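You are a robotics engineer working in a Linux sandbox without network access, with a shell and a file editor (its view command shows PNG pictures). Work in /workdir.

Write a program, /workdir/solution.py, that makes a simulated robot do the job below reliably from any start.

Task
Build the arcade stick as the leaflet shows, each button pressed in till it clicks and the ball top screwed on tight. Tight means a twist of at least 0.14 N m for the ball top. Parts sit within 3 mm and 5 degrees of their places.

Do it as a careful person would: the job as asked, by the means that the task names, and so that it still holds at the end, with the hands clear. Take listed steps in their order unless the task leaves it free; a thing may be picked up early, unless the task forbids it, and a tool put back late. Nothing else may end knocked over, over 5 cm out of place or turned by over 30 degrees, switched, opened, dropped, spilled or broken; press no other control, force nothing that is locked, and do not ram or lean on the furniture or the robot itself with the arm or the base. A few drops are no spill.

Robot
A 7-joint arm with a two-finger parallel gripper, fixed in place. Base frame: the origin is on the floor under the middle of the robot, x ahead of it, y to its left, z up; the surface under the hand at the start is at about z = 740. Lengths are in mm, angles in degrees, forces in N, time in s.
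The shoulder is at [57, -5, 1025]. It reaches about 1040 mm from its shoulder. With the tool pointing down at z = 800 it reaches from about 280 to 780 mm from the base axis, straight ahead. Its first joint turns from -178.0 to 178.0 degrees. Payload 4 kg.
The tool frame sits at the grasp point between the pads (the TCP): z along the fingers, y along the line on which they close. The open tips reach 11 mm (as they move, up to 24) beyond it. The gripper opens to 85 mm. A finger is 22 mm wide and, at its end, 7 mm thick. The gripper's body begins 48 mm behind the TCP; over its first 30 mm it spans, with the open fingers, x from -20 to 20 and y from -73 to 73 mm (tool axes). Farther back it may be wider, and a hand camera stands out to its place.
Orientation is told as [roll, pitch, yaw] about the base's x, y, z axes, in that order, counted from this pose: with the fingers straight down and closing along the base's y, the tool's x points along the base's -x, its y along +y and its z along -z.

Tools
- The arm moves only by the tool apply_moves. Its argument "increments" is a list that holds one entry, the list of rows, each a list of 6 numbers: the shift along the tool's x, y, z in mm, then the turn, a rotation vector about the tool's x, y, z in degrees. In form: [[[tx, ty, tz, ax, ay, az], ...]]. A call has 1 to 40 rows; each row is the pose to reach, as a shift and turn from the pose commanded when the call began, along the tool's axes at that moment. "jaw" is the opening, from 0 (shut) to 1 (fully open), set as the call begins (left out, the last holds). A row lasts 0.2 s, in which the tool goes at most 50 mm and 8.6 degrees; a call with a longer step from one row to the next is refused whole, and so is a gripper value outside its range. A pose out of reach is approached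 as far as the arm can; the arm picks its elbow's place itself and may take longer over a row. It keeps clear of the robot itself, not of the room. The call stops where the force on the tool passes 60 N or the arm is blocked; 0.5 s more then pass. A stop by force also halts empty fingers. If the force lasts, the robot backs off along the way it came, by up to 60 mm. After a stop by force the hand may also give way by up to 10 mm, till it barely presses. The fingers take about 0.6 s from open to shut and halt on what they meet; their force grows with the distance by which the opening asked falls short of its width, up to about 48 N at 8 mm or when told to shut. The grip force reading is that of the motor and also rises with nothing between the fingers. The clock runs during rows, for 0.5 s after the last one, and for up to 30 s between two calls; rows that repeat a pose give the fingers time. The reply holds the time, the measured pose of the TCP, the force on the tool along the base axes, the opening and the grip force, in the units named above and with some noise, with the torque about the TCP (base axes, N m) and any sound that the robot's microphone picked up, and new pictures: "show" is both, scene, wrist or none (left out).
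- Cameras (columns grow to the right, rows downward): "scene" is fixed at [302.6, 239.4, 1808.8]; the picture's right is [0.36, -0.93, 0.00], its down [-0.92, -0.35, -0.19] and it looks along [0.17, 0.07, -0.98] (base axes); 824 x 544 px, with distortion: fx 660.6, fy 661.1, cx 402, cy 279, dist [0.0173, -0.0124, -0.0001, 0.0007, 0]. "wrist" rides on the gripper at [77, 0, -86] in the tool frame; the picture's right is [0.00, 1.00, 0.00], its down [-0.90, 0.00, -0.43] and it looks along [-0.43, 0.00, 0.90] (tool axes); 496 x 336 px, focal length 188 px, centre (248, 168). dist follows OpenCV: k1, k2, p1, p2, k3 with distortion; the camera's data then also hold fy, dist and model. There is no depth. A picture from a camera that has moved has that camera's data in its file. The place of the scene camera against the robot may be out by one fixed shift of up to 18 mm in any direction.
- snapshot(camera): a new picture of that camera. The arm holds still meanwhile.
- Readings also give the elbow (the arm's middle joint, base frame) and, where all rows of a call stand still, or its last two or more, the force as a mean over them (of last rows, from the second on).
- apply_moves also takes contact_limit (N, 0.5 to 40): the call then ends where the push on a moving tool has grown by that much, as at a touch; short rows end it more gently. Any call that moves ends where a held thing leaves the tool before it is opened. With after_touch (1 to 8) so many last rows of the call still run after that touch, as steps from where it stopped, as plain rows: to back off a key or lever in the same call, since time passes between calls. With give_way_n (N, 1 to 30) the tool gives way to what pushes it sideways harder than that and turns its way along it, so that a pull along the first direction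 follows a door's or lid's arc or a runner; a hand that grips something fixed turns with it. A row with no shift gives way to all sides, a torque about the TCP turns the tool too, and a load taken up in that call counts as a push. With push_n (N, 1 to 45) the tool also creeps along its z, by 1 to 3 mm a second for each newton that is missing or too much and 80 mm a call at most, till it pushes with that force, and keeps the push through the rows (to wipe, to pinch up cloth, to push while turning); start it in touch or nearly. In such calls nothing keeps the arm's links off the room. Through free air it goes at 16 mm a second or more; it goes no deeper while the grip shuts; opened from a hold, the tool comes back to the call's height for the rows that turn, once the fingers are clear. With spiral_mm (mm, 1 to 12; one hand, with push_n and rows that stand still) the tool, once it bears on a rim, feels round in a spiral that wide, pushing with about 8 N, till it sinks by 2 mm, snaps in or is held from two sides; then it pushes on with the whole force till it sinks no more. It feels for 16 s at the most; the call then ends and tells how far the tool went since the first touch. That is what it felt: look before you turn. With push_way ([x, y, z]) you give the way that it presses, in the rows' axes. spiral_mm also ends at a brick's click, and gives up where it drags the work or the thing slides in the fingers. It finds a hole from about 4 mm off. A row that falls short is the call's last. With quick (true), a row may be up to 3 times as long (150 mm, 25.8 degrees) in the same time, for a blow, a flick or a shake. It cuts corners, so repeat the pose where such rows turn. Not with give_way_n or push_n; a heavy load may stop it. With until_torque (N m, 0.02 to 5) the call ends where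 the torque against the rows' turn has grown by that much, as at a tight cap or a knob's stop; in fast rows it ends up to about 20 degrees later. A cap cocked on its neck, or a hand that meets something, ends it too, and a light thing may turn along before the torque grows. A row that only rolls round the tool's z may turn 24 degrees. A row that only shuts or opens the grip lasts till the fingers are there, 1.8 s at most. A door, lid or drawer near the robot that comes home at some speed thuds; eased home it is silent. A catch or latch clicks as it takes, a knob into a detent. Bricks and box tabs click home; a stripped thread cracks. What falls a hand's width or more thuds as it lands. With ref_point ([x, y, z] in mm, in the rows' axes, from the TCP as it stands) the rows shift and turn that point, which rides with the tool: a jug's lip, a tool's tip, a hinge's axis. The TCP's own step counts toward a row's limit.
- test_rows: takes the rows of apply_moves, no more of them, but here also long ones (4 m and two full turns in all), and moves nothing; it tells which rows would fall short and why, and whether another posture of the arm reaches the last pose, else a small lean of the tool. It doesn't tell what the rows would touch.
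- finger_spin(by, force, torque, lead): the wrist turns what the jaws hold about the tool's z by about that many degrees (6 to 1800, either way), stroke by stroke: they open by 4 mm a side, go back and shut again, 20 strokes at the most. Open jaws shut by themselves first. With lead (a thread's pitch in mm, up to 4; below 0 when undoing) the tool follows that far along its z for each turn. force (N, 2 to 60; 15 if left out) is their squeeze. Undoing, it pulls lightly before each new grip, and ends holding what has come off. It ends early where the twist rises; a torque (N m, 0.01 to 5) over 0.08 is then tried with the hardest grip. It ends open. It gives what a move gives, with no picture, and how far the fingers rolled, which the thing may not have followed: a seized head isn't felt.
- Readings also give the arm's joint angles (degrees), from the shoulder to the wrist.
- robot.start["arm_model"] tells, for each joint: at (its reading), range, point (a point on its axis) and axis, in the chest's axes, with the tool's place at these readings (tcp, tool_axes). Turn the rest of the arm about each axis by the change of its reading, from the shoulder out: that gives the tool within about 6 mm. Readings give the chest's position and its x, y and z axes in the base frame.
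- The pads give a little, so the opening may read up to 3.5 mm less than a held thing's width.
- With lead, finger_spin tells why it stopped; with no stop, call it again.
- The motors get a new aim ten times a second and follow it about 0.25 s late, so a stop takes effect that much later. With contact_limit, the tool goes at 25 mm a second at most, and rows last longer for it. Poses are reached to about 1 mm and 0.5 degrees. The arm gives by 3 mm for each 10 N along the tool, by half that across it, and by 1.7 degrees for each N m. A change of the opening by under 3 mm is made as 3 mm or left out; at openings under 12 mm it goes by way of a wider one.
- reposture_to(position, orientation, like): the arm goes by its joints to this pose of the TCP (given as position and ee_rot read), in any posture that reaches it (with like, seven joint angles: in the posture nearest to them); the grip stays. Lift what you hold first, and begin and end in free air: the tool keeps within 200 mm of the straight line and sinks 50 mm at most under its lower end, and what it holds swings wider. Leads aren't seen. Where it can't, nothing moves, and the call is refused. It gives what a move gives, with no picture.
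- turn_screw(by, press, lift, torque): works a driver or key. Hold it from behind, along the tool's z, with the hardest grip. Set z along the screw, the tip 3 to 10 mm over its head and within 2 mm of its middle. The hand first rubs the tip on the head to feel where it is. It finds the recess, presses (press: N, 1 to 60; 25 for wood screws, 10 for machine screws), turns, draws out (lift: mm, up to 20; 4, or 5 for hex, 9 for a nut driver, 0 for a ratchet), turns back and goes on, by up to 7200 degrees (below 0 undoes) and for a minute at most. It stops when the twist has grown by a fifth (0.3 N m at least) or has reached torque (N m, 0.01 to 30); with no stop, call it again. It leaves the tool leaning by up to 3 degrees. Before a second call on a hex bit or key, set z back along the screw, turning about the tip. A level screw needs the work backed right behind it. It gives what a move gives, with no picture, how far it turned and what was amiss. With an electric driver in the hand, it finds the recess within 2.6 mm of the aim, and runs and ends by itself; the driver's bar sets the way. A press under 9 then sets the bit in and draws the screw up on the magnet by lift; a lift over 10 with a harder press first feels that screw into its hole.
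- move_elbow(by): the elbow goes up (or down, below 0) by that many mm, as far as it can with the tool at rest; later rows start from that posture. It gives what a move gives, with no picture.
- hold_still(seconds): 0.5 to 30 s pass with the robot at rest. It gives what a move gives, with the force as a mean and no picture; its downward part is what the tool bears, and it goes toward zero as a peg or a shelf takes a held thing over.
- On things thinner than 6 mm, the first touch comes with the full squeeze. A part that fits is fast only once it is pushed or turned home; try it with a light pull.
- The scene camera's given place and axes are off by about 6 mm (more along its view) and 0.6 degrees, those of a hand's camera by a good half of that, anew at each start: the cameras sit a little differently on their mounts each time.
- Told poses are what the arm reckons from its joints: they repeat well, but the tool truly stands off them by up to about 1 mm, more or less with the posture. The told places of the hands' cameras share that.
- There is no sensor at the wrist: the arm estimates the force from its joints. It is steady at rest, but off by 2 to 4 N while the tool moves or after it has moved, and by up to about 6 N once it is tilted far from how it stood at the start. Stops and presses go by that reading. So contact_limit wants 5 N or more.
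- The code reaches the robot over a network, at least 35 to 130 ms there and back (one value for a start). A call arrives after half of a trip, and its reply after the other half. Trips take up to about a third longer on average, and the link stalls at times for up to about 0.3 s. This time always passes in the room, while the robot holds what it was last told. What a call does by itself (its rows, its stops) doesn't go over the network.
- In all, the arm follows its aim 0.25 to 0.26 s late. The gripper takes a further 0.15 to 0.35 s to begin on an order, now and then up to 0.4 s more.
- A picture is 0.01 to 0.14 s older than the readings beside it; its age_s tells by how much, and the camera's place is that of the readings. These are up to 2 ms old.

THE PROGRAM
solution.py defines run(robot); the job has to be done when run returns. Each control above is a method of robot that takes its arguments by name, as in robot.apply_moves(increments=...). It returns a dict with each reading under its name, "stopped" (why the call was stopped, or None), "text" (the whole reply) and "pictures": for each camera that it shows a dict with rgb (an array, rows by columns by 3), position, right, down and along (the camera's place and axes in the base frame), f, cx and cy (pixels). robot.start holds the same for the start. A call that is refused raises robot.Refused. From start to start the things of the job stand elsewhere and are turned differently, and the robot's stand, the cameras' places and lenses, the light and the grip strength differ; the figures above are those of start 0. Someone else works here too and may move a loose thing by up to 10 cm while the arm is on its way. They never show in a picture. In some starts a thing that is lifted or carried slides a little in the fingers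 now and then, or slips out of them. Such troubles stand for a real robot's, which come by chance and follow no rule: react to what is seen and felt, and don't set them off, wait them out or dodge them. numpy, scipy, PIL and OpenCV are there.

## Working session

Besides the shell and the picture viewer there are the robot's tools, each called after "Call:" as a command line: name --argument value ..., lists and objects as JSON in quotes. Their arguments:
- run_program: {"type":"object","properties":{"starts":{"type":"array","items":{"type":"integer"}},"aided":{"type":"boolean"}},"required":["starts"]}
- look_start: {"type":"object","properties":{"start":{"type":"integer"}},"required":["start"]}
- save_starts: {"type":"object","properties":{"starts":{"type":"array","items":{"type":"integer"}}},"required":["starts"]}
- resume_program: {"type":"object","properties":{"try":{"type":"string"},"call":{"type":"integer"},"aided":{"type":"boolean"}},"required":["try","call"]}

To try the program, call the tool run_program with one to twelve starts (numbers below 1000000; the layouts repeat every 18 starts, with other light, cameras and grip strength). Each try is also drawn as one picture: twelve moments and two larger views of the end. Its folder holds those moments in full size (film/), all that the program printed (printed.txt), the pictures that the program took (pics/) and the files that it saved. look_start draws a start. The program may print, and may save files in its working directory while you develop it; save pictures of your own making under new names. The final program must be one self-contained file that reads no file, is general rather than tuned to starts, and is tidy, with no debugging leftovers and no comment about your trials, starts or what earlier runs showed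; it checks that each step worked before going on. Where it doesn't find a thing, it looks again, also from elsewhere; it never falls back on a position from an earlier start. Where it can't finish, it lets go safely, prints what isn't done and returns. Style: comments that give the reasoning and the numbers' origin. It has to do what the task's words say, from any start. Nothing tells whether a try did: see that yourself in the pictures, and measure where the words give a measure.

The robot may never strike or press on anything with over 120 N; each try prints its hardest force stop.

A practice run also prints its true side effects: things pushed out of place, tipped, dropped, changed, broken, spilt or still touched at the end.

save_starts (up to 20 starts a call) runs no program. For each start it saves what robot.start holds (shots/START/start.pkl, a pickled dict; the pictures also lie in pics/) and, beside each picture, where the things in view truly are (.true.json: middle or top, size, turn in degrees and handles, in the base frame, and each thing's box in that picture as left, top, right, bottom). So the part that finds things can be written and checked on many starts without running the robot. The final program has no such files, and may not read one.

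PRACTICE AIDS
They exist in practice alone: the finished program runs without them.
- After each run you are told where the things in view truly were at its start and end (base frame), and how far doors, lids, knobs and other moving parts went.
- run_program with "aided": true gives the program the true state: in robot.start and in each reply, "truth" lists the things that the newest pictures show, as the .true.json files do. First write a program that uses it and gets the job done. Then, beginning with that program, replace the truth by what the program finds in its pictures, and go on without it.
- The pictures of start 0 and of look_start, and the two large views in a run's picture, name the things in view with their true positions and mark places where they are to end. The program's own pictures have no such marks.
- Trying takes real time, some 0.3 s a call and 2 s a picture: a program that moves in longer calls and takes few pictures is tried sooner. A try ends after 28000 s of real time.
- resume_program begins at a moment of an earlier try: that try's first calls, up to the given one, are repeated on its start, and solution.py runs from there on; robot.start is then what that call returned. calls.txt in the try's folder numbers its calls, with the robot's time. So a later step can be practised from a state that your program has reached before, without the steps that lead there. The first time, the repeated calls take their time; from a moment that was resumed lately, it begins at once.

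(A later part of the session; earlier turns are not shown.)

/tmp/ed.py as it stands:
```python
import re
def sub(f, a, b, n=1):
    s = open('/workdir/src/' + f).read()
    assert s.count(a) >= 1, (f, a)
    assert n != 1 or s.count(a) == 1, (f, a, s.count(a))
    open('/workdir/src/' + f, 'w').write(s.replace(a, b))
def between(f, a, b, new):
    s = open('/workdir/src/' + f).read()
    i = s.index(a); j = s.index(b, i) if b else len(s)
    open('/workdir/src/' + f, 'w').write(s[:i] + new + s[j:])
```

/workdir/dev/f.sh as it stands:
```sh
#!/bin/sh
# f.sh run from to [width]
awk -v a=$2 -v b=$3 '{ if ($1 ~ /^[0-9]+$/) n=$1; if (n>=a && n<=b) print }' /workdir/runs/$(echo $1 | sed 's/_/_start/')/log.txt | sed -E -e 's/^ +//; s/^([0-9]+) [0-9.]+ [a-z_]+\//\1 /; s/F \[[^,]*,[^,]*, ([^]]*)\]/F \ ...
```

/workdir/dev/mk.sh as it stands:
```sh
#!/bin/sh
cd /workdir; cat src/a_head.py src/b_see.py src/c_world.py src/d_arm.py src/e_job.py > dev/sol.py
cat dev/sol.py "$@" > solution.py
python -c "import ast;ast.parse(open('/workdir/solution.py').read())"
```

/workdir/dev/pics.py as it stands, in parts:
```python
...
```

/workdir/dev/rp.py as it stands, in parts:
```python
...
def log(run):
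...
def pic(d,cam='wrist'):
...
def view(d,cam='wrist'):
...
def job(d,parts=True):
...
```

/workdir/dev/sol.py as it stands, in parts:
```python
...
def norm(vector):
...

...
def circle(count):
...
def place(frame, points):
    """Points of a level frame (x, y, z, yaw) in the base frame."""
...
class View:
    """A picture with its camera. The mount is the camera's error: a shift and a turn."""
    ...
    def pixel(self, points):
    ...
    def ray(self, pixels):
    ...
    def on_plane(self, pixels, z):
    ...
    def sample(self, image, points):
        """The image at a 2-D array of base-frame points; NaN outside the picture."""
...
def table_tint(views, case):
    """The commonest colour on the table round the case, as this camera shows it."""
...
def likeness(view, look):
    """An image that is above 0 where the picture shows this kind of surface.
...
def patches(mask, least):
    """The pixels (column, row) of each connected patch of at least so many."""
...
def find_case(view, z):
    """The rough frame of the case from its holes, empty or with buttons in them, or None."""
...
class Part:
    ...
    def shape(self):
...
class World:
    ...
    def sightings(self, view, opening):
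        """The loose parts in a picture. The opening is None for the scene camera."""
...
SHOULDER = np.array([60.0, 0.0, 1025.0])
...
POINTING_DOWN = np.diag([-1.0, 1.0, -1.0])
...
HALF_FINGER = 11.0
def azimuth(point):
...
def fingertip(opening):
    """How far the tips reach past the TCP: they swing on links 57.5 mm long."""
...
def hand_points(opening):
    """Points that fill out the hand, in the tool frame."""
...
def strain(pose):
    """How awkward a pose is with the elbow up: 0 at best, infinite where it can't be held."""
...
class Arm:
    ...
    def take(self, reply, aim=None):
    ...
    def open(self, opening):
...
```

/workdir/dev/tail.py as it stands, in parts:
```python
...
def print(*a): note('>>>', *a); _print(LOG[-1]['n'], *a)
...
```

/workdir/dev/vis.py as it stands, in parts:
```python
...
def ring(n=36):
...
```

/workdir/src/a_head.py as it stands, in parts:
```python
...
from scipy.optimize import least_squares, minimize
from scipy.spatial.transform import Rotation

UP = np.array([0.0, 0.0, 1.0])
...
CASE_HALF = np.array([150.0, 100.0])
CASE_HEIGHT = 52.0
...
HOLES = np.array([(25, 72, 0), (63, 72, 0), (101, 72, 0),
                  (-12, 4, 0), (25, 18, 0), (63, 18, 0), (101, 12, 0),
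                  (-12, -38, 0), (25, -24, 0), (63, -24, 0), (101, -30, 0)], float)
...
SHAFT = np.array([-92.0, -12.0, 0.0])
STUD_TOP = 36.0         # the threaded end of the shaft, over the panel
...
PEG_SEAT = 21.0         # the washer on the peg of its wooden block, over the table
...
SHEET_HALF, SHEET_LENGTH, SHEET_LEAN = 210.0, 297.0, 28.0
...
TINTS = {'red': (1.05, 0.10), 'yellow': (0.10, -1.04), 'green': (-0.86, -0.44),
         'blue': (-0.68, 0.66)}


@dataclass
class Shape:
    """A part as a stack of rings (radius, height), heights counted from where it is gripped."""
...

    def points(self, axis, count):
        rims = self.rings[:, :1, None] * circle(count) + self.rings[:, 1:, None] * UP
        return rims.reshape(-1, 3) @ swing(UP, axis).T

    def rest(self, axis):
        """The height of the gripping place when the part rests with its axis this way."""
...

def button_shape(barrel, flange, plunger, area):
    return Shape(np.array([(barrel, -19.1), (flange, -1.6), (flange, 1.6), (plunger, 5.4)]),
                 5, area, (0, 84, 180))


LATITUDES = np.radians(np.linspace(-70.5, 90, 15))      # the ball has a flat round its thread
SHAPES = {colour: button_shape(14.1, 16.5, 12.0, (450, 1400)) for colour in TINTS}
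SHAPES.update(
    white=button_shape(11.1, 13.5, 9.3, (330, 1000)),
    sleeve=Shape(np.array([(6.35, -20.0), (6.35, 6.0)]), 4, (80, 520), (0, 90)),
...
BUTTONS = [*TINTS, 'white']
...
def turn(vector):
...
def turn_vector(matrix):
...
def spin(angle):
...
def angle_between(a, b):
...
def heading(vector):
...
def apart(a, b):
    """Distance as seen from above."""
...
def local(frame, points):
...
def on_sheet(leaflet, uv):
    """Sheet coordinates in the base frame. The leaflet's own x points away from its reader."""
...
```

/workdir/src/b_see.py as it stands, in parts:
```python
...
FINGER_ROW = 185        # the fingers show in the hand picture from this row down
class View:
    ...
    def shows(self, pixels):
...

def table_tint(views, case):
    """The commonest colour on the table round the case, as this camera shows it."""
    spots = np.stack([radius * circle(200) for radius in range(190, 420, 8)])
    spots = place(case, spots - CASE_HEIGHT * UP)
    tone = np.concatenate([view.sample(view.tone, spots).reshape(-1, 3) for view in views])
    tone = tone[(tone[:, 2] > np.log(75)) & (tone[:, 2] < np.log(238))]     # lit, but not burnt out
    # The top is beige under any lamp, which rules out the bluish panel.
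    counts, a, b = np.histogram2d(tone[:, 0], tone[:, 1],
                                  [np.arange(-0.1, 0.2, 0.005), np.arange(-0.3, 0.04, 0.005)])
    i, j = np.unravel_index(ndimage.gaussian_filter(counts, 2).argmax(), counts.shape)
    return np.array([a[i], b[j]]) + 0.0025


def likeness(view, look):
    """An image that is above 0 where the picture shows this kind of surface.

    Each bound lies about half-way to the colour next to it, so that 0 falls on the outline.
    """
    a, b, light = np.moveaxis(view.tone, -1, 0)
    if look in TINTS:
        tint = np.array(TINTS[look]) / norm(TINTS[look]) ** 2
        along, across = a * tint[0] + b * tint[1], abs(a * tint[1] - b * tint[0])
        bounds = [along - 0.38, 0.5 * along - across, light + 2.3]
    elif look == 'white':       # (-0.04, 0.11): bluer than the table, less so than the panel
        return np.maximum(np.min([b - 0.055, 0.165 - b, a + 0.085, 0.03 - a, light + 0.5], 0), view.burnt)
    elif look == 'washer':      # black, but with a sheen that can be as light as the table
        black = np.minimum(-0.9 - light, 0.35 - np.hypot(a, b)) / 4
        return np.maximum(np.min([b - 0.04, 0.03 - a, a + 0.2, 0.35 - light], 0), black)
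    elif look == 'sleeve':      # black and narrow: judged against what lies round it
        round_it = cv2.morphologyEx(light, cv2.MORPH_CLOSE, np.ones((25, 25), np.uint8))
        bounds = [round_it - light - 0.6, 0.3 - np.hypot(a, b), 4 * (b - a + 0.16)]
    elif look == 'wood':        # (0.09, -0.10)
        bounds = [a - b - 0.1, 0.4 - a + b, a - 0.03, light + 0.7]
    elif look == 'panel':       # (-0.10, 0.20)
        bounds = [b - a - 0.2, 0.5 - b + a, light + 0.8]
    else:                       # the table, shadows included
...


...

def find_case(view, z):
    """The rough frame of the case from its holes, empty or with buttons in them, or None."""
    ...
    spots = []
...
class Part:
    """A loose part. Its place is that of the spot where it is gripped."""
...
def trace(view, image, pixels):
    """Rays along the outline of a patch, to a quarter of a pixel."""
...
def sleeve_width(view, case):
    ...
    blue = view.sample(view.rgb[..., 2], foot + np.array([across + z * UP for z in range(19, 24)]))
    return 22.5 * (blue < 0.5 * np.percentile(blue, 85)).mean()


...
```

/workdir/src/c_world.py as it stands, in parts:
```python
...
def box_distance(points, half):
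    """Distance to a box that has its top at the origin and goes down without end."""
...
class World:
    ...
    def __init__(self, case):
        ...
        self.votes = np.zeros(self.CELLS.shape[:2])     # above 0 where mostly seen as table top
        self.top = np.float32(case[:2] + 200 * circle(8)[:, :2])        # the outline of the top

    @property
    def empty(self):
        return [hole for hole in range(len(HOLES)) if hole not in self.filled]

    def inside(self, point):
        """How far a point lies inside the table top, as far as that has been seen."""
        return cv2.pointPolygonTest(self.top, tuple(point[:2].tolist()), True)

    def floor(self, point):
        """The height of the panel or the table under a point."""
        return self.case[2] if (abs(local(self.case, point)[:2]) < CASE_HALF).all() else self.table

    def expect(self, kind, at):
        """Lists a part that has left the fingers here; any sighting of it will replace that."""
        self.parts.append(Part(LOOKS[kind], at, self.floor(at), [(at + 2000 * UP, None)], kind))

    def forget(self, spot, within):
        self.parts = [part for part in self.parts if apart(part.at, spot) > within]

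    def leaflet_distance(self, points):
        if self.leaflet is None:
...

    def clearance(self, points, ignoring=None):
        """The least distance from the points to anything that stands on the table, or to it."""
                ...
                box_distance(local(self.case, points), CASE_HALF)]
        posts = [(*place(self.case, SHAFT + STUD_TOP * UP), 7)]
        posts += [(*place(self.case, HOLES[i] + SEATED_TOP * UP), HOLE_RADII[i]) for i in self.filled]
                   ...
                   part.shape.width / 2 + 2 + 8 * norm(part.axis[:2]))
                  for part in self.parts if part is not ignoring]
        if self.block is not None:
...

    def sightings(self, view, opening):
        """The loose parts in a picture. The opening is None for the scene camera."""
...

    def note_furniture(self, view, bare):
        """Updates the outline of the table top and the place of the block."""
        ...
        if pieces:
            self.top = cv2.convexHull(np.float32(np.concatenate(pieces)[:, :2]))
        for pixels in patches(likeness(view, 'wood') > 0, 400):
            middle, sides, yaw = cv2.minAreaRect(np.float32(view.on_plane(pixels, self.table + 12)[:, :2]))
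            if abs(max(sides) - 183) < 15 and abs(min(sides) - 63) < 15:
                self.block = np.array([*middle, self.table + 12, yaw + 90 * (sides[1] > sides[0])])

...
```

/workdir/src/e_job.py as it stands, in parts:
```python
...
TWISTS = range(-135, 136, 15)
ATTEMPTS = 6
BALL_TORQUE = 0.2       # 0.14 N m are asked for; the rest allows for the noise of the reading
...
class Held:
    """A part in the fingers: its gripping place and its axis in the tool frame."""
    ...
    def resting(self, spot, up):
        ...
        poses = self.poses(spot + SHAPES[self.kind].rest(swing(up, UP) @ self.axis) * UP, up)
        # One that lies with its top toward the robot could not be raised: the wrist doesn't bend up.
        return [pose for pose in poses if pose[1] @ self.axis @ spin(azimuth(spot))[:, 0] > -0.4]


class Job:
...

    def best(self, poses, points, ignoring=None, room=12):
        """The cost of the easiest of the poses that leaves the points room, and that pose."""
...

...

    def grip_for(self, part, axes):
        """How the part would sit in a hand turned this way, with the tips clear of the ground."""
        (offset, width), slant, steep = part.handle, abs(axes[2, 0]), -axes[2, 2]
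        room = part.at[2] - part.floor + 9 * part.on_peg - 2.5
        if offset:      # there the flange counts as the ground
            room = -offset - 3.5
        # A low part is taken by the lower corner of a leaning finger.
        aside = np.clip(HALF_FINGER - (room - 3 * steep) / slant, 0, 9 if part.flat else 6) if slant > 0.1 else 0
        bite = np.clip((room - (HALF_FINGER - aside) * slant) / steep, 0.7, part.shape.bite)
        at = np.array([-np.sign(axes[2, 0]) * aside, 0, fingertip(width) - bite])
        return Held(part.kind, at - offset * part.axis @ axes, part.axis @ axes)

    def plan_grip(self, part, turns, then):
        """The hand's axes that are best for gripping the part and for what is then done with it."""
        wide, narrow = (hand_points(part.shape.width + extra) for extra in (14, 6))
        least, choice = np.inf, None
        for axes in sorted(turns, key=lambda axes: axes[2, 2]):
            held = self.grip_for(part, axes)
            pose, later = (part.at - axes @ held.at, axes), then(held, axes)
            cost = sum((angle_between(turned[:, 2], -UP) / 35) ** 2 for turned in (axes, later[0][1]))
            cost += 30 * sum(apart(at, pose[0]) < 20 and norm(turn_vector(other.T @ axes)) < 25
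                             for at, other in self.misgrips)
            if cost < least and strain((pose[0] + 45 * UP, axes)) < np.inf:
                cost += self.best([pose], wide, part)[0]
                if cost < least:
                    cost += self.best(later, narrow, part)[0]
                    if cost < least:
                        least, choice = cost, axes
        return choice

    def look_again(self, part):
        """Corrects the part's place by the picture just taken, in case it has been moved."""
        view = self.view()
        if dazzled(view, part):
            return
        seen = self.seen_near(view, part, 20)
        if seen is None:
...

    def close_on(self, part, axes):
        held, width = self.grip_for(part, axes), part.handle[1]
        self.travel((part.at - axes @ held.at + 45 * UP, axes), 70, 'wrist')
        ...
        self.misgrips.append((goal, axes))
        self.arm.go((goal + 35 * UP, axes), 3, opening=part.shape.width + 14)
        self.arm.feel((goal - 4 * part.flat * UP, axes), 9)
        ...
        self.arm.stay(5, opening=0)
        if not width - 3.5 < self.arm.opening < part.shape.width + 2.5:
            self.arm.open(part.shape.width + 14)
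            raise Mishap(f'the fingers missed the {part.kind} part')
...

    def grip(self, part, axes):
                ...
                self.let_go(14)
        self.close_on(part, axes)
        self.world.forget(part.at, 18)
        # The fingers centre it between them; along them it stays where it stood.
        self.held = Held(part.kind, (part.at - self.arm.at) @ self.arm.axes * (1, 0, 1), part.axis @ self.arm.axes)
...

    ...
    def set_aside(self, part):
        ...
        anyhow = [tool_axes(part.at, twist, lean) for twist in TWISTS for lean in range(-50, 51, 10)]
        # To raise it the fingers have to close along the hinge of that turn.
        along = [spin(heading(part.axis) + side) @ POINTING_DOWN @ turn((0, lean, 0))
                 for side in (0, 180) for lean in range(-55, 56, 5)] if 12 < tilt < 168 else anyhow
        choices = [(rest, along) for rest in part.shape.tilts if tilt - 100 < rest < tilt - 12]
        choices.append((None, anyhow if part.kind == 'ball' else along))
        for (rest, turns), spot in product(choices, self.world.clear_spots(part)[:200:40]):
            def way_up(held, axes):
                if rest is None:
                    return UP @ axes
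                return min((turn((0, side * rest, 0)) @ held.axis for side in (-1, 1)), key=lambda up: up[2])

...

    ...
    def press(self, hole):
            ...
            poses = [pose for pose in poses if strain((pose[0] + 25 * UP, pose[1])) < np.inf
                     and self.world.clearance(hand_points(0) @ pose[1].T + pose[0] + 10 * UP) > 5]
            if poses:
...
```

```bash
cd /workdir && ./py dev/pics.py /tmp/a.png 1.6 2 130,0,430,200 019_15:48,104 >/dev/null; ./py dev/pics.py /tmp/b.png 3 1 440,180,620,290 019_15:96; python -c "
import cv2,numpy as np
a=cv2.imread('/tmp/a.png');b=cv2.imread('/tmp/b.png');b=cv2.copyMakeBorder(b,0,0,0,a.shape[1]-b.shape[1],0);cv2.imwrite('/tmp/a.png',np.r_[a,b])"
```

```text
(no output)
```

View /tmp/a.png

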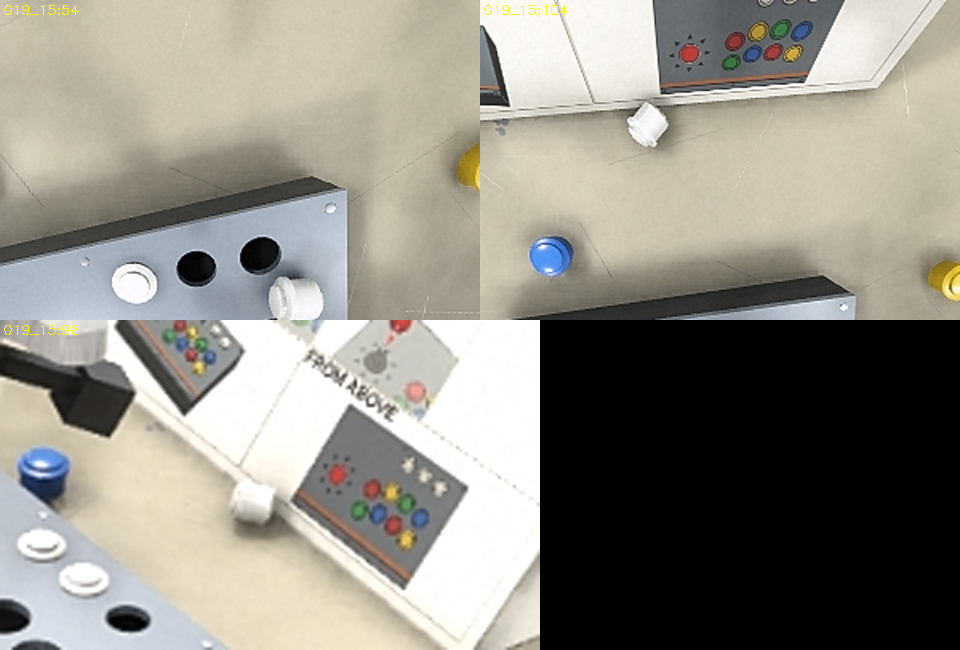

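```bash
cd /workdir && sh dev/f.sh 019_16 10 20 170; sh dev/f.sh 019_16 180 196 170;  sh dev/f.sh 019_16 218 223 170; ./py dev/pics.py /tmp/a.png 1.6 2 100,40,400,240 019_16:13,193,220,221 >/dev/null
```

```text
10 examine_from_above/look [480.1, 12.2, 939.6] F 1.2 w 85.3  
11 examine_from_above/look [480.1, 12.7, 940.0] F 1.0 w 85.3  
CALIBRATE [-0.0, -0.51, -8.4, 0.32, 0.1, -0.02] [460.  419.2 790.5 -33.3] 0.10 1
13 grip/close_on/travel [287.4, 448.4, 842.8] F 1.7 w 70.0  
14 grip/close_on/travel [243.8, 545.0, 826.0] F 0.3 w 70.0  
LOOK_AGAIN white [243.2 544.6 760. ] TRUE white button d=[-0.2 -0.6 -8. ] tilt 0 yaw 32.0
15 grip/close_on/go [243.7, 544.9, 815.6] F 0.6 w 41.2  
16 close_on/feel/go [243.5, 544.5, 780.9] F -0.4 w 41.2  
17 grip/close_on/stay [243.4, 544.5, 780.9] F -0.3 w 0.0  
18 close_on/open/stay [243.4, 544.5, 780.9] F -0.4 w 41.6  
>>> button 1 (white): the fingers missed the white part
19 rise/go [243.8, 544.7, 820.9] F -1.3 w 41.6  
20 look [243.6, 544.9, 820.7] F -0.9 w 41.6  {'out of reach, approached as far as the arm can': 'row 1'}
180 examine/look [619.0, 490.8, 828.8] F 1.3 w 84.8  
181 examine/look [642.9, 91.9, 830.0] F -1.3 w 84.8  
FIT_PART green [643.4  92.2 760. ] [0. 0. 1.] views 1 misfit 0.54 lead 0.22 TRUE green button d=[-0.4 -0.2 -8. ] tilt 0 yaw -32.0
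182 grip/close_on/travel [642.8, 93.0, 824.4] F -1.6 w 70.0  
LOOK_AGAIN green [643.3  92.3 760. ] TRUE green button d=[-0.3 -0.3 -8. ] tilt 0 yaw -32.0
183 grip/close_on/go [642.4, 92.2, 814.2] F 0.4 w 46.8  
184 close_on/feel/go [642.5, 92.5, 779.3] F 0.7 w 46.8  
185 grip/close_on/stay [642.6, 92.0, 779.4] F 0.4 w 32.3  
186 grip/rise/go [642.1, 92.4, 799.7] F -1.3 w 32.3  
GRIP green r 591 [-15.   0.   0.]
187 put_in/line_up/travel [555.5, 259.5, 839.8] F 0.1 w 0.0 the held thing left the tool
>>> button 6 (green): the part slipped out of the fingers
188 rise/go [555.2, 259.4, 880.6] F -1.6 w 0.0  
189 look [508.1, 389.3, 872.1] F 0.0 w 85.3  
SHOWS_BUTTON False (5, 'green')
190 examine/look [556.8, 259.7, 827.5] F 2.8 w 85.3  
192 examine/look [615.4, 489.2, 827.3] F -1.6 w 85.3  
FIT_PART green [626.1 494.8 760. ] [0. 0. 1.] views 1 misfit 0.42 lead 0.19 TRUE green button d=[-0.1  0.2 -8. ] tilt 0 yaw -34.0
193 examine/look [603.7, 502.5, 825.5] F 0.1 w 85.3  
FIT_PART green [625.9 494.7 757.6] [ 0. -0.  1.] views 2 misfit 0.50 lead 0.29 TRUE green button d=[ 0.1  0.3 -5.6] tilt 0 yaw -34.0
194 grip/close_on/travel [624.7, 491.7, 821.3] F 0.7 w 70.0  
>>> button 6 (green): the green part is no longer where it was
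195 rise/go [625.2, 491.7, 861.8] F 0.1 w 70.0  
196 look [508.0, 389.4, 873.0] F 0.8 w 85.3  
SHOWS_BUTTON False (5, 'green')
218 examine/look [708.4, 77.7, 829.5] F 0.5 w 85.3  
FIT_PART blue [710.8  70.7 760. ] [0. 0. 1.] views 1 misfit 1.07 lead 0.04 TRUE blue button d=[-2.8  0.3 -8. ] tilt 0 yaw 70.0
219 examine/look [720.3, 48.8, 825.5] F 0.8 w 85.3  
220 examine/look [711.7, 70.9, 830.5] F 0.3 w 85.3  
221 examine/look [708.4, 94.8, 826.0] F -0.7 w 85.3  
222 grip/close_on/travel [711.2, 70.7, 824.3] F -0.6 w 70.0  
>>> button 7 (blue): the blue part is no longer where it was
223 rise/go [711.0, 71.1, 865.0] F -0.7 w 70.0  
```

View /tmp/a.png

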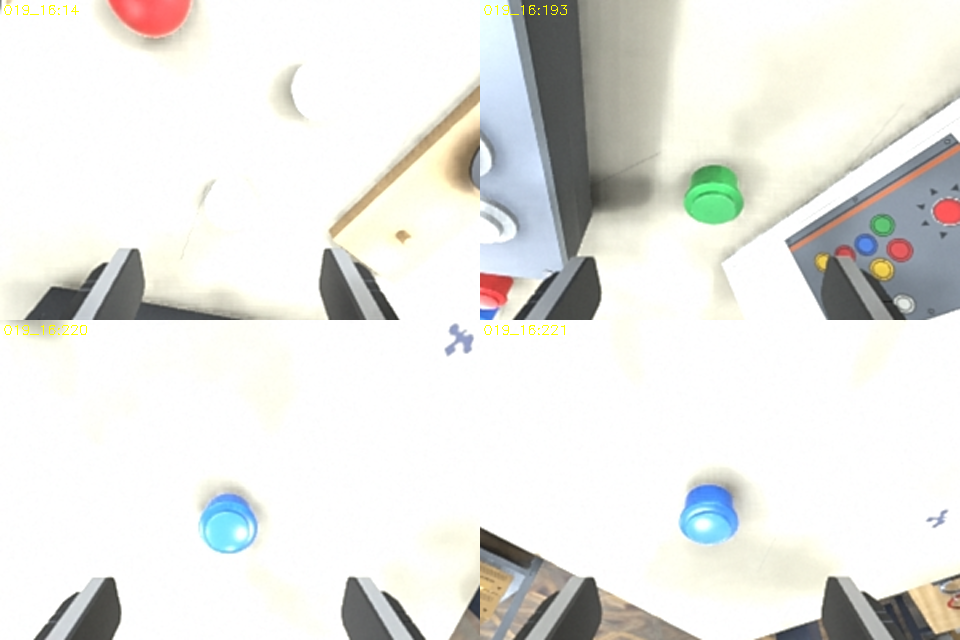

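```bash
cd /workdir && cat > /tmp/t.py <<'E'
from rp import *
L=log('019_16')
for n,look,at in ((194,'green',(626,495,760)),(219,'blue',(708,71,760)),(220,'blue',(708,71,760)),(221,'blue',(708,71,760)),(222,'blue',(708,71,760))):
    d=L[n]; j=job(d,False); v=view(d); at=np.array(at,float)
    im=likeness(v,look); mask=ndimage.binary_opening(im>0,np.ones((3,3)))
    for p in patches(mask,15):
        if norm(p.mean(0)-v.pixel(at))<30:
            m=p.mean(0); a=v.on_plane(m,752); reach=norm(a-v.origin)
            rim=cv2.convexHull(p.astype(np.int32))[:,0]-m; ways=circle(24)[:,:2]; ring=ways*((rim@ways.T).max(0)+3)[:,None]+m; ring=tuple(ring.round().astype(int).T[::-1])
            print(n,len(p),len(p)*(reach/v.focal[0])**2*(v.ray(m)@v.axes[:,2])**3, ((likeness(v,'table')>0)|(v.burnt>-0.05))[ring].mean(), v.tone[ring][::4].round(2).tolist(), v.rgb[ring][::4].tolist())
    print([ (s.look,s.at) for s in j.world.sightings(v,70)], d['state']['tints'])
print([(n,[t['centre'] for t in d['truth'] if 'white' in t['name']]) for n,d in L.items() if n in (13,17,19,26)])
E
./py /tmp/t.py | cut -c1-420; grep -h '^CALIBRATE' runs/01[4-9]*/log.txt | grep ' [45]$' | sed -E 's/.*\] \[//' | awk '{print $3}' | sort | tr '\n' ' '
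```

```text
194 1086 891.6107823261243 0.0 [[0.029999999329447746, -0.10999999940395355, 0.6899999976158142], [0.029999999329447746, -0.10999999940395355, 0.75], [0.019999999552965164, -0.10999999940395355, 0.9300000071525574], [-0.009999999776482582, -0.12999999523162842, 0.9100000262260437], [0.029999999329447746, -0.11999999731779099, 0.7400000095367432], [0.019999999552965164, -0.12999999523162842, 0.5600000023841858]] [[182
[] {'wrist': array([-0.,  0.]), 'scene': array([ 0.1, -0.1])}
219 501 398.24140853409057 0.4583333333333333 [[0.029999999329447746, -0.03999999910593033, 0.550000011920929], [-0.25999999046325684, 0.07000000029802322, 0.4000000059604645], [-0.009999999776482582, -0.029999999329447746, 0.550000011920929], [0.029999999329447746, -0.029999999329447746, 0.550000011920929], [0.029999999329447746, -0.07000000029802322, 0.27000001072883606], [0.029999999329447746, -0.07999999821186066
[('yellow', array([554.3, 335.4, 812. ]))] {'wrist': array([-0.,  0.]), 'scene': array([ 0.1, -0.1])}
220 253 209.56148020327834 0.16666666666666666 [[0.029999999329447746, -0.07999999821186066, 0.8399999737739563], [-0.07000000029802322, -0.029999999329447746, 1.0], [-0.5699999928474426, 0.05000000074505806, 0.9200000166893005], [0.019999999552965164, -0.07000000029802322, 0.8399999737739563], [0.029999999329447746, -0.07999999821186066, 0.8799999952316284], [0.03999999910593033, -0.07000000029802322, 0.759999990463
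[] {'wrist': array([-0.,  0.]), 'scene': array([ 0.1, -0.1])}
221 464 362.51336050772767 0.25 [[0.029999999329447746, -0.07999999821186066, 0.4399999976158142], [-0.03999999910593033, 0.009999999776482582, 0.5400000214576721], [0.029999999329447746, -0.029999999329447746, 0.6399999856948853], [0.009999999776482582, -0.029999999329447746, 0.6200000047683716], [0.029999999329447746, -0.10000000149011612, 0.4399999976158142], [0.029999999329447746, -0.09000000357627869, 0.28000000
[] {'wrist': array([-0.,  0.]), 'scene': array([ 0.1, -0.1])}
222 248 193.40655593609702 0.25 [[0.029999999329447746, -0.07999999821186066, 0.8600000143051147], [-0.20000000298023224, -0.0, 1.0199999809265137], [-0.6100000143051147, 0.05999999865889549, 0.9599999785423279], [-0.1599999964237213, 0.14000000059604645, 0.8199999928474426], [0.03999999910593033, -0.07999999821186066, 0.8700000047683716], [0.019999999552965164, -0.029999999329447746, 0.8600000143051147]] [[208.0, 20
[] {'wrist': array([-0.,  0.]), 'scene': array([ 0.1, -0.1])}
[(13, [[243.0, 544.0, 752.0], [357.0, 723.0, 752.0], [200.0, 604.0, 752.0]]), (17, [[194.0, 524.0, 752.0], [357.0, 723.0, 752.0], [200.0, 604.0, 752.0]]), (19, [[194.0, 524.0, 752.0], [357.0, 723.0, 752.0], [200.0, 604.0, 752.0]]), (26, [[194.0, 524.0, 752.0], [357.0, 723.0, 752.0], [200.0, 604.0, 752.0]])]
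651.8 789.6 789.7 789.8 789.8 789.9 790.5 790.6 790.7 790.7 790.9 790.9 791. 791. 791.1 791.1 791.2 791.2 791.2 791.6 791.6 791.8 791.8 791.8 792. 792.2 792.2 792.3 792.3 792.4 792.6 792.9 832.3 
```

```bash
cd /workdir && cat > /tmp/t.py <<'E'
from rp import *
import glob
np.set_printoptions(precision=3)
def panel_tone(views,case):
    spots=place(case,np.dstack([*np.mgrid[-135:136:6,-65:86:6],np.zeros((46,26))]))
    t=np.concatenate([v.sample(v.tone,spots).reshape(-1,3) for v in views]); t=t[(t[:,2]>np.log(75))&(t[:,2]<np.log(238))]
    return np.median(t,0)
for r in sorted(glob.glob('/workdir/runs/01[459]_*')):
    try: L=log(r)
    except Exception: continue
    ds=[d for n,d in sorted(L.items()) if 'calibrate' in d['tag'] and 'state' in d][-5:]
    s=[d for n,d in sorted(L.items()) if 'state' in d and 'wrist' in d['state']['tints']]
    if not s or not ds: continue
    s=s[0]['state']
    vs=[View({'wrist':pic(d)},'wrist',s['mount']) for d in ds]
    p=panel_tone(vs,s['case']); t=table_tint(vs,s['case'])
    v=View({'scene':pic(L[0],'scene')},'scene'); c=find_case(v,792)
    print(r[-11:],t,p[:2]-t,np.exp(p[2]).round(), '' if c is None else (panel_tone([v],c)[:2]-table_tint([v],c)))
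E
./py /tmp/t.py | cut -c1-120
```

```text
014_start10 [ 0.068 -0.127] [-0.098  0.187] 167.0 [-0.103  0.194]
014_start11 [ 0.003 -0.092] [-0.096  0.189] 134.0 [-0.092  0.181]
014_start12 [ 0.073 -0.157] [-0.097  0.189] 163.0 [-0.108  0.21 ]
014_start13 [ 0.058 -0.107] [-0.099  0.19 ] 181.0 [-0.098  0.19 ]
014_start14 [ 0.058 -0.157] [-0.095  0.19 ] 147.0 [-0.091  0.179]
/014_start2 [ 0.033 -0.117] [-0.098  0.192] 167.0 [-0.11   0.213]
/014_start4 [-0.002 -0.082] [-0.095  0.183] 180.0 [-0.098  0.187]
/014_start5 [ 0.008 -0.087] [-0.097  0.184] 180.0 [-0.114  0.202]
/014_start6 [ 0.028 -0.072] [-0.095  0.184] 187.0 [-0.099  0.188]
/014_start7 [ 0.028 -0.132] [-0.095  0.186] 164.0 [-0.105  0.21 ]
/014_start8 [ 0.008 -0.072] [-0.099  0.19 ] 162.0 [-0.096  0.188]
/014_start9 [ 0.053 -0.132] [-0.1   0.19] 139.0 [-0.105  0.204]
/015_start0 [ 0.058 -0.117] [-0.095  0.187] 167.0 [-0.107  0.195]
015_start11 [ 0.003 -0.092] [-0.096  0.189] 134.0 [-0.092  0.181]
015_start13 [ 0.058 -0.107] [-0.099  0.189] 182.0 [-0.098  0.19 ]
015_start14 [ 0.058 -0.157] [-0.095  0.19 ] 150.0 [-0.091  0.179]
015_start15 [ 0.038 -0.107] [-0.096  0.183] 192.0 [-0.083  0.166]
015_start16 [-0.032  0.033] [-0.032  0.04 ] 153.0 [-0.098  0.192]
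015_start17 [ 0.003 -0.082] [-0.094  0.185] 171.0 
/015_start2 [ 0.033 -0.112] [-0.098  0.187] 167.0 [-0.11   0.213]
/015_start5 [ 0.008 -0.087] [-0.097  0.184] 180.0 [-0.114  0.202]
/015_start7 [ 0.028 -0.132] [-0.095  0.186] 164.0 [-0.105  0.21 ]
/019_start0 [ 0.058 -0.117] [-0.095  0.187] 167.0 [-0.107  0.195]
019_start13 [ 0.058 -0.107] [-0.099  0.189] 182.0 [-0.098  0.19 ]
019_start14 [ 0.058 -0.157] [-0.095  0.19 ] 149.0 [-0.091  0.179]
019_start15 [ 0.038 -0.107] [-0.096  0.183] 191.0 [-0.083  0.166]
019_start16 [-0.032  0.033] [-0.034  0.038] 157.0 [-0.098  0.192]
019_start17 [ 0.003 -0.082] [-0.094  0.185] 170.0 
/019_start2 [ 0.033 -0.117] [-0.098  0.192] 166.0 [-0.11   0.213]
019_start69 [-0.027 -0.057] [-0.094  0.172] 192.0 [-0.103  0.193]
/019_start7 [ 0.028 -0.132] [-0.095  0.186] 164.0 [-0.105  0.21 ]
```

```bash
cd /workdir && ./py dev/pics.py /tmp/a.png 0.6 2 - 019_2:0:scene 019_15:0:scene 019_7:0:scene 019_2:429:wrist >/dev/null; sh dev/f.sh 019_2 428 432
```

```text
428 search/look [638.7, -26.2, 910.7] F -0.3 w 84.8  
429 examine/look [712.3, -81.7, 830.8] F 3.7 w 84.8  
430 examine/look [663.7, -124.7, 834.4] F 0.0 w 85.2 the arm was blocked (hand on something outside); th 
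>>> washer: the arm was stopped: the arm was blocked (hand on something outside)
431 rise/go [664.3, -124.0, 874.7] F -1.7 w 84.8  
432 slide_down/travel [324.8, 481.0, 877.3] F 0.7 w 19.9  
```

View /tmp/a.png

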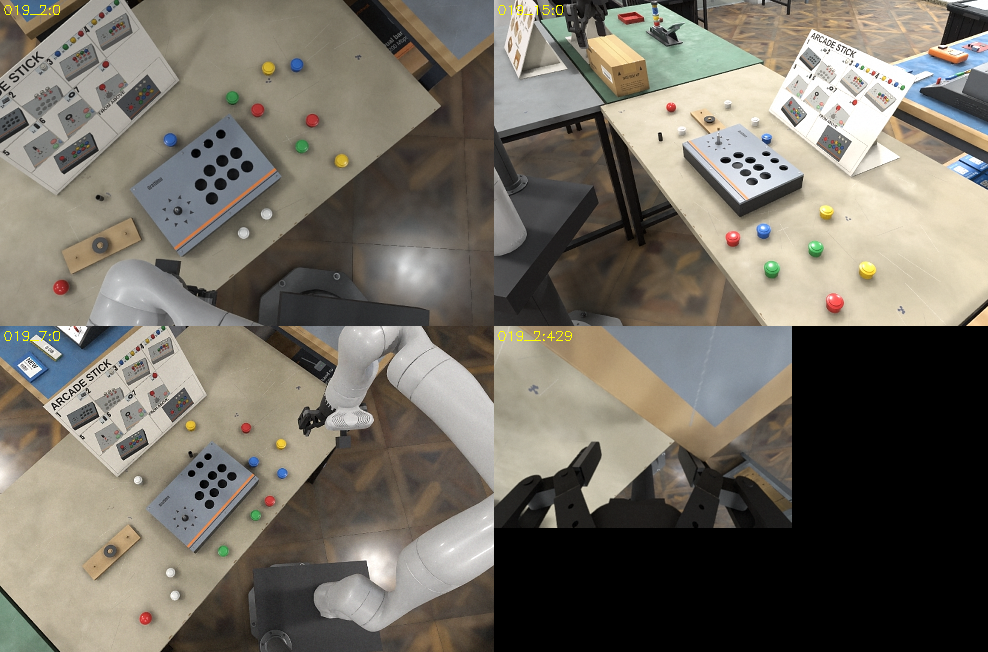

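```bash
cd /workdir && cat > /tmp/e1.py <<'E'
import sys; sys.path.insert(0,'/tmp')
from ed import *
# --- shapes
between('a_head.py','def button_shape','LATITUDES','''def button_shape(barrel, flange, plunger, area, tilts):
    rings = [(barrel, -19.1), (flange, -1.6), (flange, 1.6), (plunger, 5.4)]
    return Shape(np.array(rings), 6, area, tilts)


''')
sub('a_head.py',"button_shape(14.1, 16.5, 12.0, (450, 1400))","button_shape(14.1, 16.5, 12.0, (450, 1400), (0, 84, 180))")
sub('a_head.py',"    white=button_shape(11.1, 13.5, 9.3, (330, 1000)),","    # The small button can also rest on the rims of its flange and plunger.\n    white=button_shape(11.1, 13.5, 9.3, (330, 1000), (0, 84, 138, 180)),")
# --- tint
between('b_see.py','def table_tint','def likeness','''def lit_tones(views, points):
    """The colours at the points in all the views, but for dark or burnt-out ones."""
    tone = np.concatenate([view.sample(view.tone, points).reshape(-1, 3) for view in views])
    return tone[(tone[:, 2] > np.log(75)) & (tone[:, 2] < np.log(238)), :2]


def panel_points(case):
    return place(case, np.dstack([*np.mgrid[-135:136:6, -65:86:6], np.zeros((46, 26))]))


def table_tint(views, case):
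    """The commonest colour on the table round the case, as this camera shows it."""
    # The darker panel still shows its colour where the table is overexposed, so it leads the way.
    likely = np.median(lit_tones(views, panel_points(case)), 0) - PANEL_TINT
    spots = np.stack([radius * circle(200) for radius in range(190, 420, 8)])
    tones = lit_tones(views, place(case, spots - CASE_HEIGHT * UP)) - likely
    steps = np.arange(-0.04, 0.041, 0.005)
    counts = ndimage.gaussian_filter(np.histogram2d(*tones.T, [steps, steps])[0], 2, mode='constant')
    if counts.max() < 1:
        return likely
    return likely + steps[list(np.unravel_index(counts.argmax(), counts.shape))] + 0.0025


''')
sub('a_head.py',"         'blue': (-0.68, 0.66)}\n","         'blue': (-0.68, 0.66)}\nPANEL_TINT = (-0.10, 0.19)\n")
sub('b_see.py',"    if look in TINTS:\n        tint =","    if look == 'blue':          # overexposed, it turns cyan\n        b = np.where(view.rgb[..., 2] > 248, np.maximum(b, -a), b)\n    if look in TINTS:\n        tint =")
sub('b_see.py',"    elif look == 'panel':       # (-0.10, 0.20)\n","    elif look == 'panel':\n")
sub('b_see.py',"    return 22.5 * (blue < 0.5 * np.percentile(blue, 85)).mean()","""    panel = view.sample(view.rgb[..., 2], place(case, [SHAFT + radius * circle(48) for radius in (24, 44)]))
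    return 22.5 * (blue < 0.45 * np.nanmedian(panel)).mean()""")
between('b_see.py','    @property\n    def handle','    @property\n    def flat','''    @property
    def on_head(self):
        return self.kind in BUTTONS and self.axis[2] < -0.5

    def handle(self, axes):
        """Where along its axis a hand turned this way takes it, and its width there."""
        heights = self.shape.rings[:, 1]
        if self.kind != 'ball' and abs(self.axis @ axes[:, 1]) > 0.9:       # end to end
            return (heights[0] + heights[-1]) / 2, np.ptp(heights)
        if self.on_head:        # by the end of the barrel
            return -14.0, 2 * self.shape.rings[0, 0]
        return 0.0, self.shape.width

    def span(self, axes):
        """How much room it takes between the fingers of a hand turned this way."""
        return max(self.handle(axes)[1], self.shape.width)

''')
# --- world
sub('c_world.py',"        self.top = np.float32(case[:2] + 200 * circle(8)[:, :2])        # the outline of the top\n",
"""        self.top = np.float32(case[:2] + 200 * circle(8)[:, :2])        # the outline of the top
        self.fence = None       # the sides (normal, offset) of the top and the robot's own place
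""")
sub('c_world.py',"    def leaflet_distance(self, points):",'''    def take(self, part):
        """Strikes off a gripped part, with any sightings on the panel that were never confirmed."""
        self.forget(part.at, 18)
        self.parts = [other for other in self.parts if other.floor < self.case[2] - 10
                      or other.kind is not None and other.seen_from < 500]

    def leaflet_distance(self, points):''')
between('c_world.py','    def clearance(','        posts = [(*place','''    def clearance(self, points, ignoring=()):
        """The least distance from the points to anything that stands on the table, or to it."""
        gaps = [points[:, 2] - self.table, self.leaflet_distance(points),
                box_distance(local(self.case, points), CASE_HALF)]
        if self.fence is not None:      # the furniture round the table is up to 200 mm higher
            beyond = (points[:, :2] @ self.fence[:, :2].T + self.fence[:, 2]).max(1)
            gaps.append(np.maximum(35 - beyond, points[:, 2] - self.table - 200))
''')
sub('c_world.py',"for part in self.parts if part is not ignoring]","for part in self.parts if part not in ignoring]")
sub('c_world.py',"            self.top = cv2.convexHull(np.float32(np.concatenate(pieces)[:, :2]))\n","""            self.top = cv2.convexHull(np.float32(np.concatenate(pieces)[:, :2]))
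            around = np.r_[self.top[:, 0], (SHOULDER + 300 * circle(12))[:, :2]]
            self.fence = ConvexHull(around).equations
""")
sub('a_head.py',"from scipy.spatial.transform","from scipy.spatial import ConvexHull\nfrom scipy.spatial.transform")
between('c_world.py','    def sightings(','    def note_furniture','''    def loose(self, view, look):
        """The likeness of a look, less the fixed things with which a loose part might merge."""
        image = likeness(view, look)
        button = (SHAPES[look].points(UP, 24) + 2 * UP).clip((-99, -99, 0)) * 1.08
        fixed = [place(self.case, HOLES[hole] + button) for hole, kind in self.filled.items() if kind == look]
        if look in ('sleeve', 'washer'):
            fixed.append(place(self.case, SHAFT + np.r_[7.5 * circle(24), 7.5 * circle(24) + STUD_TOP * UP]))
        if look == 'white' and self.leaflet is not None:
            for u in np.arange(-SHEET_HALF, SHEET_HALF, 30):        # its foot, piece by piece
                fixed.append(on_sheet(self.leaflet, list(product((u, u + 30), (-3, 50)))))
        for points in fixed:
            if ((points - view.origin) @ view.axes[:, 2]).min() > 20:
                outline = cv2.convexHull(view.pixel(points).round().astype(np.int32))
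                cv2.fillConvexPoly(image, outline, -0.05)
        return image

    def footing(self, view, look, middle, share):
        """What a patch would rest on: the height of that, and how much of it shows round the patch.

        None if it can't be a loose part. The shares are those of each ground round the patch.
        """
        on_panel = local(self.case, view.on_plane(middle, self.case[2] + SHAPES[look].length / 4))
        if (abs(on_panel[:2]) < CASE_HALF).all():
            fixed = [HOLES[hole] for hole, kind in self.filled.items() if kind == look]
            if look in ('sleeve', 'washer'):
                fixed = [*HOLES, SHAFT]
            if look not in self.dropped or any(apart(spot, on_panel) < 13 for spot in fixed):
                return None
            return self.case[2], share['panel'] + share['table'] + (look in TINTS)
        peg = view.on_plane(middle, self.table + PEG_SEAT)
        if look == 'washer' and (share['wood'] > 0.3
                                 or self.block is not None and apart(peg, self.block[:3]) < 25):
            return peg[2], 1
        return self.table, share['table'] + min(share['wood'], 0.25) + 0.3 * (look in TINTS)

    def sightings(self, view, opening):
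        """The loose parts in a picture. The opening is None for the scene camera."""
        grounds = {look: likeness(view, look) > 0 for look in ('table', 'wood', 'panel')}
        grounds['table'] |= view.burnt > -0.05
        for look in sorted(self.wanted):
            image, shape = self.loose(view, look), SHAPES[look]
            mask = ndimage.binary_opening(image > 0, np.ones((3, 3)))
            for pixels in patches(mask, 15):
                if len(pixels) > 8000 or not view.shows(pixels).all() or at_finger(view, pixels, opening):
                    continue
                middle, ring = pixels.mean(0), ring_round(view, pixels)
                share = {ground: where[ring].mean() for ground, where in grounds.items()}
                floor, ground = self.footing(view, look, middle, share) or (self.table, 0)
                on_peg = self.table + 10 < floor < self.case[2] - 10
                hollow = on_peg or not mask[tuple(middle.round().astype(int)[::-1])]
                # The middle of a standing part's outline is about half its height up.
                at = view.on_plane(middle, floor + shape.length / 2)
                scale = norm(at - view.origin) / view.focal[0]
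                area = len(pixels) * scale ** 2 * (view.ray(middle) @ view.axes[:, 2]) ** 3
                if look == 'sleeve':        # shadows and seams are thinner and less black
                    stout = 4 * np.sqrt(abs(np.linalg.eigvalsh(np.cov(pixels.T))[0])) * scale
                    if stout < 10 or np.percentile(view.tone[pixels[:, 1], pixels[:, 0], 2], 20) > -1.0:
                        continue
                if (ground > 0.45 and shape.area[0] < area < shape.area[1]
                        and (look in TINTS or hollow == (look == 'washer'))
                        and 230 < apart(at, SHOULDER) < 980 and apart(at, self.case[:3]) < 700
                        and self.leaflet_distance(np.linspace(view.origin, at, 60)).min() > -8):
                    at[2] = floor + shape.rest(UP)
                    yield Part(look, at, floor, [(view.origin, trace(view, image, pixels))],
                               propped=floor > self.table or share['wood'] > 0.1, on_peg=on_peg)

''')
sub('a_head.py',"    def points(self, axis, count):","    @property\n    def length(self):\n        return np.ptp(self.rings[:, 1])\n\n    def points(self, axis, count):")
sub('b_see.py',"            return (heights[0] + heights[-1]) / 2, np.ptp(heights)","            return self.shape.rings[0, 1] + self.shape.length / 2, self.shape.length")
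sub('b_see.py',"        heights = self.shape.rings[:, 1]\n","")
sub('b_see.py','def find_case(view, z):','''def ring_round(view, pixels):
    """The (rows, columns) of 24 pixels just outside a patch."""
    middle, ways = pixels.mean(0), circle(24)[:, :2]
    rim = cv2.convexHull(pixels.astype(np.int32))[:, 0] - middle
    ring = middle + ways * ((rim @ ways.T).max(0) + 3)[:, None]
    return tuple(np.clip(ring.round().astype(int), 0, view.size - 1).T[::-1])


def at_finger(view, pixels, opening):
    """Whether a patch may be, or touch, a finger. At the tips a mm is 1.39 pixels."""
    if opening is None:
        return False
    aside = abs(pixels[:, 0] - view.centre[0]) > 1.39 * (opening / 2 - 2)
    return (aside & (pixels[:, 1] >= FINGER_ROW)).any()


def find_case(view, z):''')
# --- job
sub('e_job.py',"""        # One that lies with its top toward the robot could not be raised: the wrist doesn't bend up.
        return [pose for pose in poses if pose[1] @ self.axis @ spin(azimuth(spot))[:, 0] > -0.4]""",
"""        # One that is left lying goes crosswise, since the wrist leans farthest to the sides.
        return [pose for pose in poses if abs(pose[1] @ self.axis @ spin(azimuth(spot))[:, 0]) < 0.45]""")
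sub('e_job.py',"def best(self, poses, points, ignoring=None, room=12):","def best(self, poses, points, ignoring=(), room=12):")
between('e_job.py','    def grip_for','    def look_again','''    def grip_for(self, part, axes):
        """How the part would sit in a hand turned this way, with the tips clear of the ground."""
        offset, width = part.handle(axes)
        ground, room = UP @ axes, part.at[2] - part.floor + 9 * part.on_peg - 2.5
        if part.on_head:        # there the flange counts as the ground
            ground, room = -part.axis @ axes, -offset - 3.5
        slant, steep = abs(ground[0]), max(-ground[2], 0.1)
        # A low part is taken by the lower corner of a leaning finger.
        aside = 0
        if slant > 0.1:
            aside = np.clip(HALF_FINGER - (room - 3 * steep) / slant, 0, 9 if part.flat else 6)
        bite = np.clip((room - (HALF_FINGER - aside) * slant) / steep, 0.7, part.shape.bite)
        at = np.array([-np.sign(ground[0]) * aside, 0, fingertip(width) - bite])
        return Held(part.kind, at - offset * part.axis @ axes, part.axis @ axes)

    def plan_grip(self, part, turns, then):
        """The hand's axes that are best for gripping the part and for what is then done with it."""
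        wide, narrow = (hand_points(part.span(turns[0]) + extra) for extra in (14, 6))
        least, choice = np.inf, None
        for axes in sorted(turns, key=lambda axes: axes[2, 2]):
            held = self.grip_for(part, axes)
            pose, later = (part.at - axes @ held.at, axes), then(held, axes)
            if not later:
                continue
            cost = sum((angle_between(turned[:, 2], -UP) / 35) ** 2 for turned in (axes, later[0][1]))
            cost += 30 * sum(apart(at, pose[0]) < 20 and norm(turn_vector(other.T @ axes)) < 25
                             for at, other in self.misgrips)
            if cost < least and strain((pose[0] + 45 * UP, axes)) < np.inf:
                cost += self.best([pose], wide, [part])[0]
                if cost < least:
                    cost += self.best(later, narrow, [part])[0]
                    if cost < least:
                        least, choice = cost, axes
        return choice

''')
sub('e_job.py',"held, width = self.grip_for(part, axes), part.handle[1]","held, width, span = self.grip_for(part, axes), part.handle(axes)[1], part.span(axes)")
sub('e_job.py',"opening=part.shape.width + 14)","opening=span + 14)")
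sub('e_job.py',"""< part.shape.width + 2.5:
            self.arm.open(part.shape.width + 14)""","""< span + 2.5:
            self.arm.open(span + 14)""")
sub('e_job.py',"        self.close_on(part, axes)\n        self.world.forget(part.at, 18)\n","        self.close_on(part, axes)\n        self.world.take(part)\n")
between('e_job.py',"        # To raise it the fingers","        for (rest, turns), spot",'''        # To raise it the fingers have to close along the hinge of that turn.
        along, across = ([spin(heading(part.axis) + side) @ POINTING_DOWN @ turn((0, lean, 0))
                          for side in sides for lean in range(-55, 56, 5)] for sides in ((0, 180), (90, 270)))
        if not 12 < tilt < 168:
            along = anyhow
        choices = [(rest, along) for rest in part.shape.tilts if tilt - 100 < rest < tilt - 12]
        choices.append((None, anyhow if part.kind == 'ball' else along))
        if 70 < tilt < 110:     # it may have rolled up against something
            choices.append((None, across))
''')
sub('e_job.py',"self.world.clearance(hand_points(0) @ pose[1].T + pose[0] + 10 * UP) > 5]","self.world.clearance(hand_points(0) @ pose[1].T + pose[0] + 10 * UP, self.world.parts) > 5]")
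sub('e_job.py',"ATTEMPTS = 6","ATTEMPTS = 8")
E
cp -r src /tmp/src_bak5 && python /tmp/e1.py && sh dev/mk.sh && ./py /tmp/t.py 2>&1 | cut -c1-100 | sed -n '1,2p;16,20p;27,31p'
```

```text
014_start10 [ 0.067 -0.128] [-0.097  0.188] 167.0 [-0.102  0.193]
014_start11 [ 0.004 -0.091] [-0.097  0.188] 134.0 [-0.092  0.183]
015_start14 [ 0.06  -0.155] [-0.097  0.188] 150.0 [-0.087  0.183]
015_start15 [ 0.034 -0.107] [-0.092  0.183] 192.0 [-0.082  0.168]
015_start16 [ 0.068 -0.095] [-0.132  0.168] 153.0 [-0.097  0.188]
015_start17 [ 0.001 -0.08 ] [-0.092  0.183] 171.0 
/015_start2 [ 0.032 -0.113] [-0.097  0.188] 167.0 [-0.112  0.213]
019_start16 [ 0.066 -0.097] [-0.132  0.168] 157.0 [-0.097  0.188]
019_start17 [ 0.001 -0.08 ] [-0.092  0.183] 170.0 
/019_start2 [ 0.032 -0.113] [-0.097  0.188] 166.0 [-0.112  0.213]
019_start69 [-0.029 -0.058] [-0.092  0.173] 192.0 [-0.102  0.193]
/019_start7 [ 0.03  -0.134] [-0.097  0.188] 164.0 [-0.107  0.208]
```

```bash
cd /workdir && ./py dev/pics.py /tmp/a.png 0.8 3 - 019_16:2,3,4,5,6,7 >/dev/null; cat > /tmp/t2.py <<'E'
from rp import *
np.set_printoptions(precision=3)
L=log('019_16')
ds=[d for n,d in sorted(L.items()) if 'calibrate' in d['tag'] and 'state' in d][-5:]
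s=[d for n,d in sorted(L.items()) if 'state' in d and 'wrist' in d['state']['tints']][0]['state']
for d in ds:
    v=View({'wrist':pic(d)},'wrist',s['mount'])
    p=v.sample(v.rgb,panel_points(s['case'])).reshape(-1,3); p=p[np.isfinite(p[:,0])]
    print(d['n'],np.percentile(p,[10,30,50,70],axis=0).round().tolist())
    spots = np.stack([radius * circle(200) for radius in range(190, 420, 8)])
    t=lit_tones([v], place(s['case'], spots - CASE_HEIGHT * UP)); print(len(t),np.percentile(t,[10,25,50,75,90],axis=0).round(3).tolist())
E
./py /tmp/t2.py | cut -c1-250
```

```text
2 [[50.0, 55.0, 62.0], [232.0, 253.0, 254.0], [239.0, 254.0, 255.0], [247.0, 255.0, 255.0]]
1502 [[-0.047, -0.138], [-0.037, -0.082], [-0.003, -0.005], [0.066, 0.029], [0.115, 0.048]]
3 [[59.0, 64.0, 72.0], [253.0, 254.0, 254.0], [254.0, 255.0, 255.0], [255.0, 255.0, 255.0]]
1139 [[-0.039, -0.154], [-0.028, -0.09], [-0.005, -0.006], [0.074, 0.018], [0.122, 0.05]]
4 [[62.0, 69.0, 79.0], [236.0, 253.0, 254.0], [253.0, 254.0, 255.0], [255.0, 255.0, 255.0]]
1518 [[-0.039, -0.301], [-0.023, -0.119], [0.029, -0.061], [0.101, 0.029], [0.158, 0.054]]
5 [[47.0, 51.0, 58.0], [243.0, 254.0, 254.0], [254.0, 255.0, 255.0], [255.0, 255.0, 255.0]]
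1034 [[-0.04, -0.256], [-0.028, -0.127], [0.015, -0.04], [0.1, 0.026], [0.144, 0.041]]
6 [[53.0, 59.0, 65.0], [248.0, 254.0, 254.0], [254.0, 255.0, 255.0], [255.0, 255.0, 255.0]]
1454 [[-0.037, -0.223], [-0.026, -0.124], [0.039, -0.046], [0.102, 0.019], [0.145, 0.05]]
```

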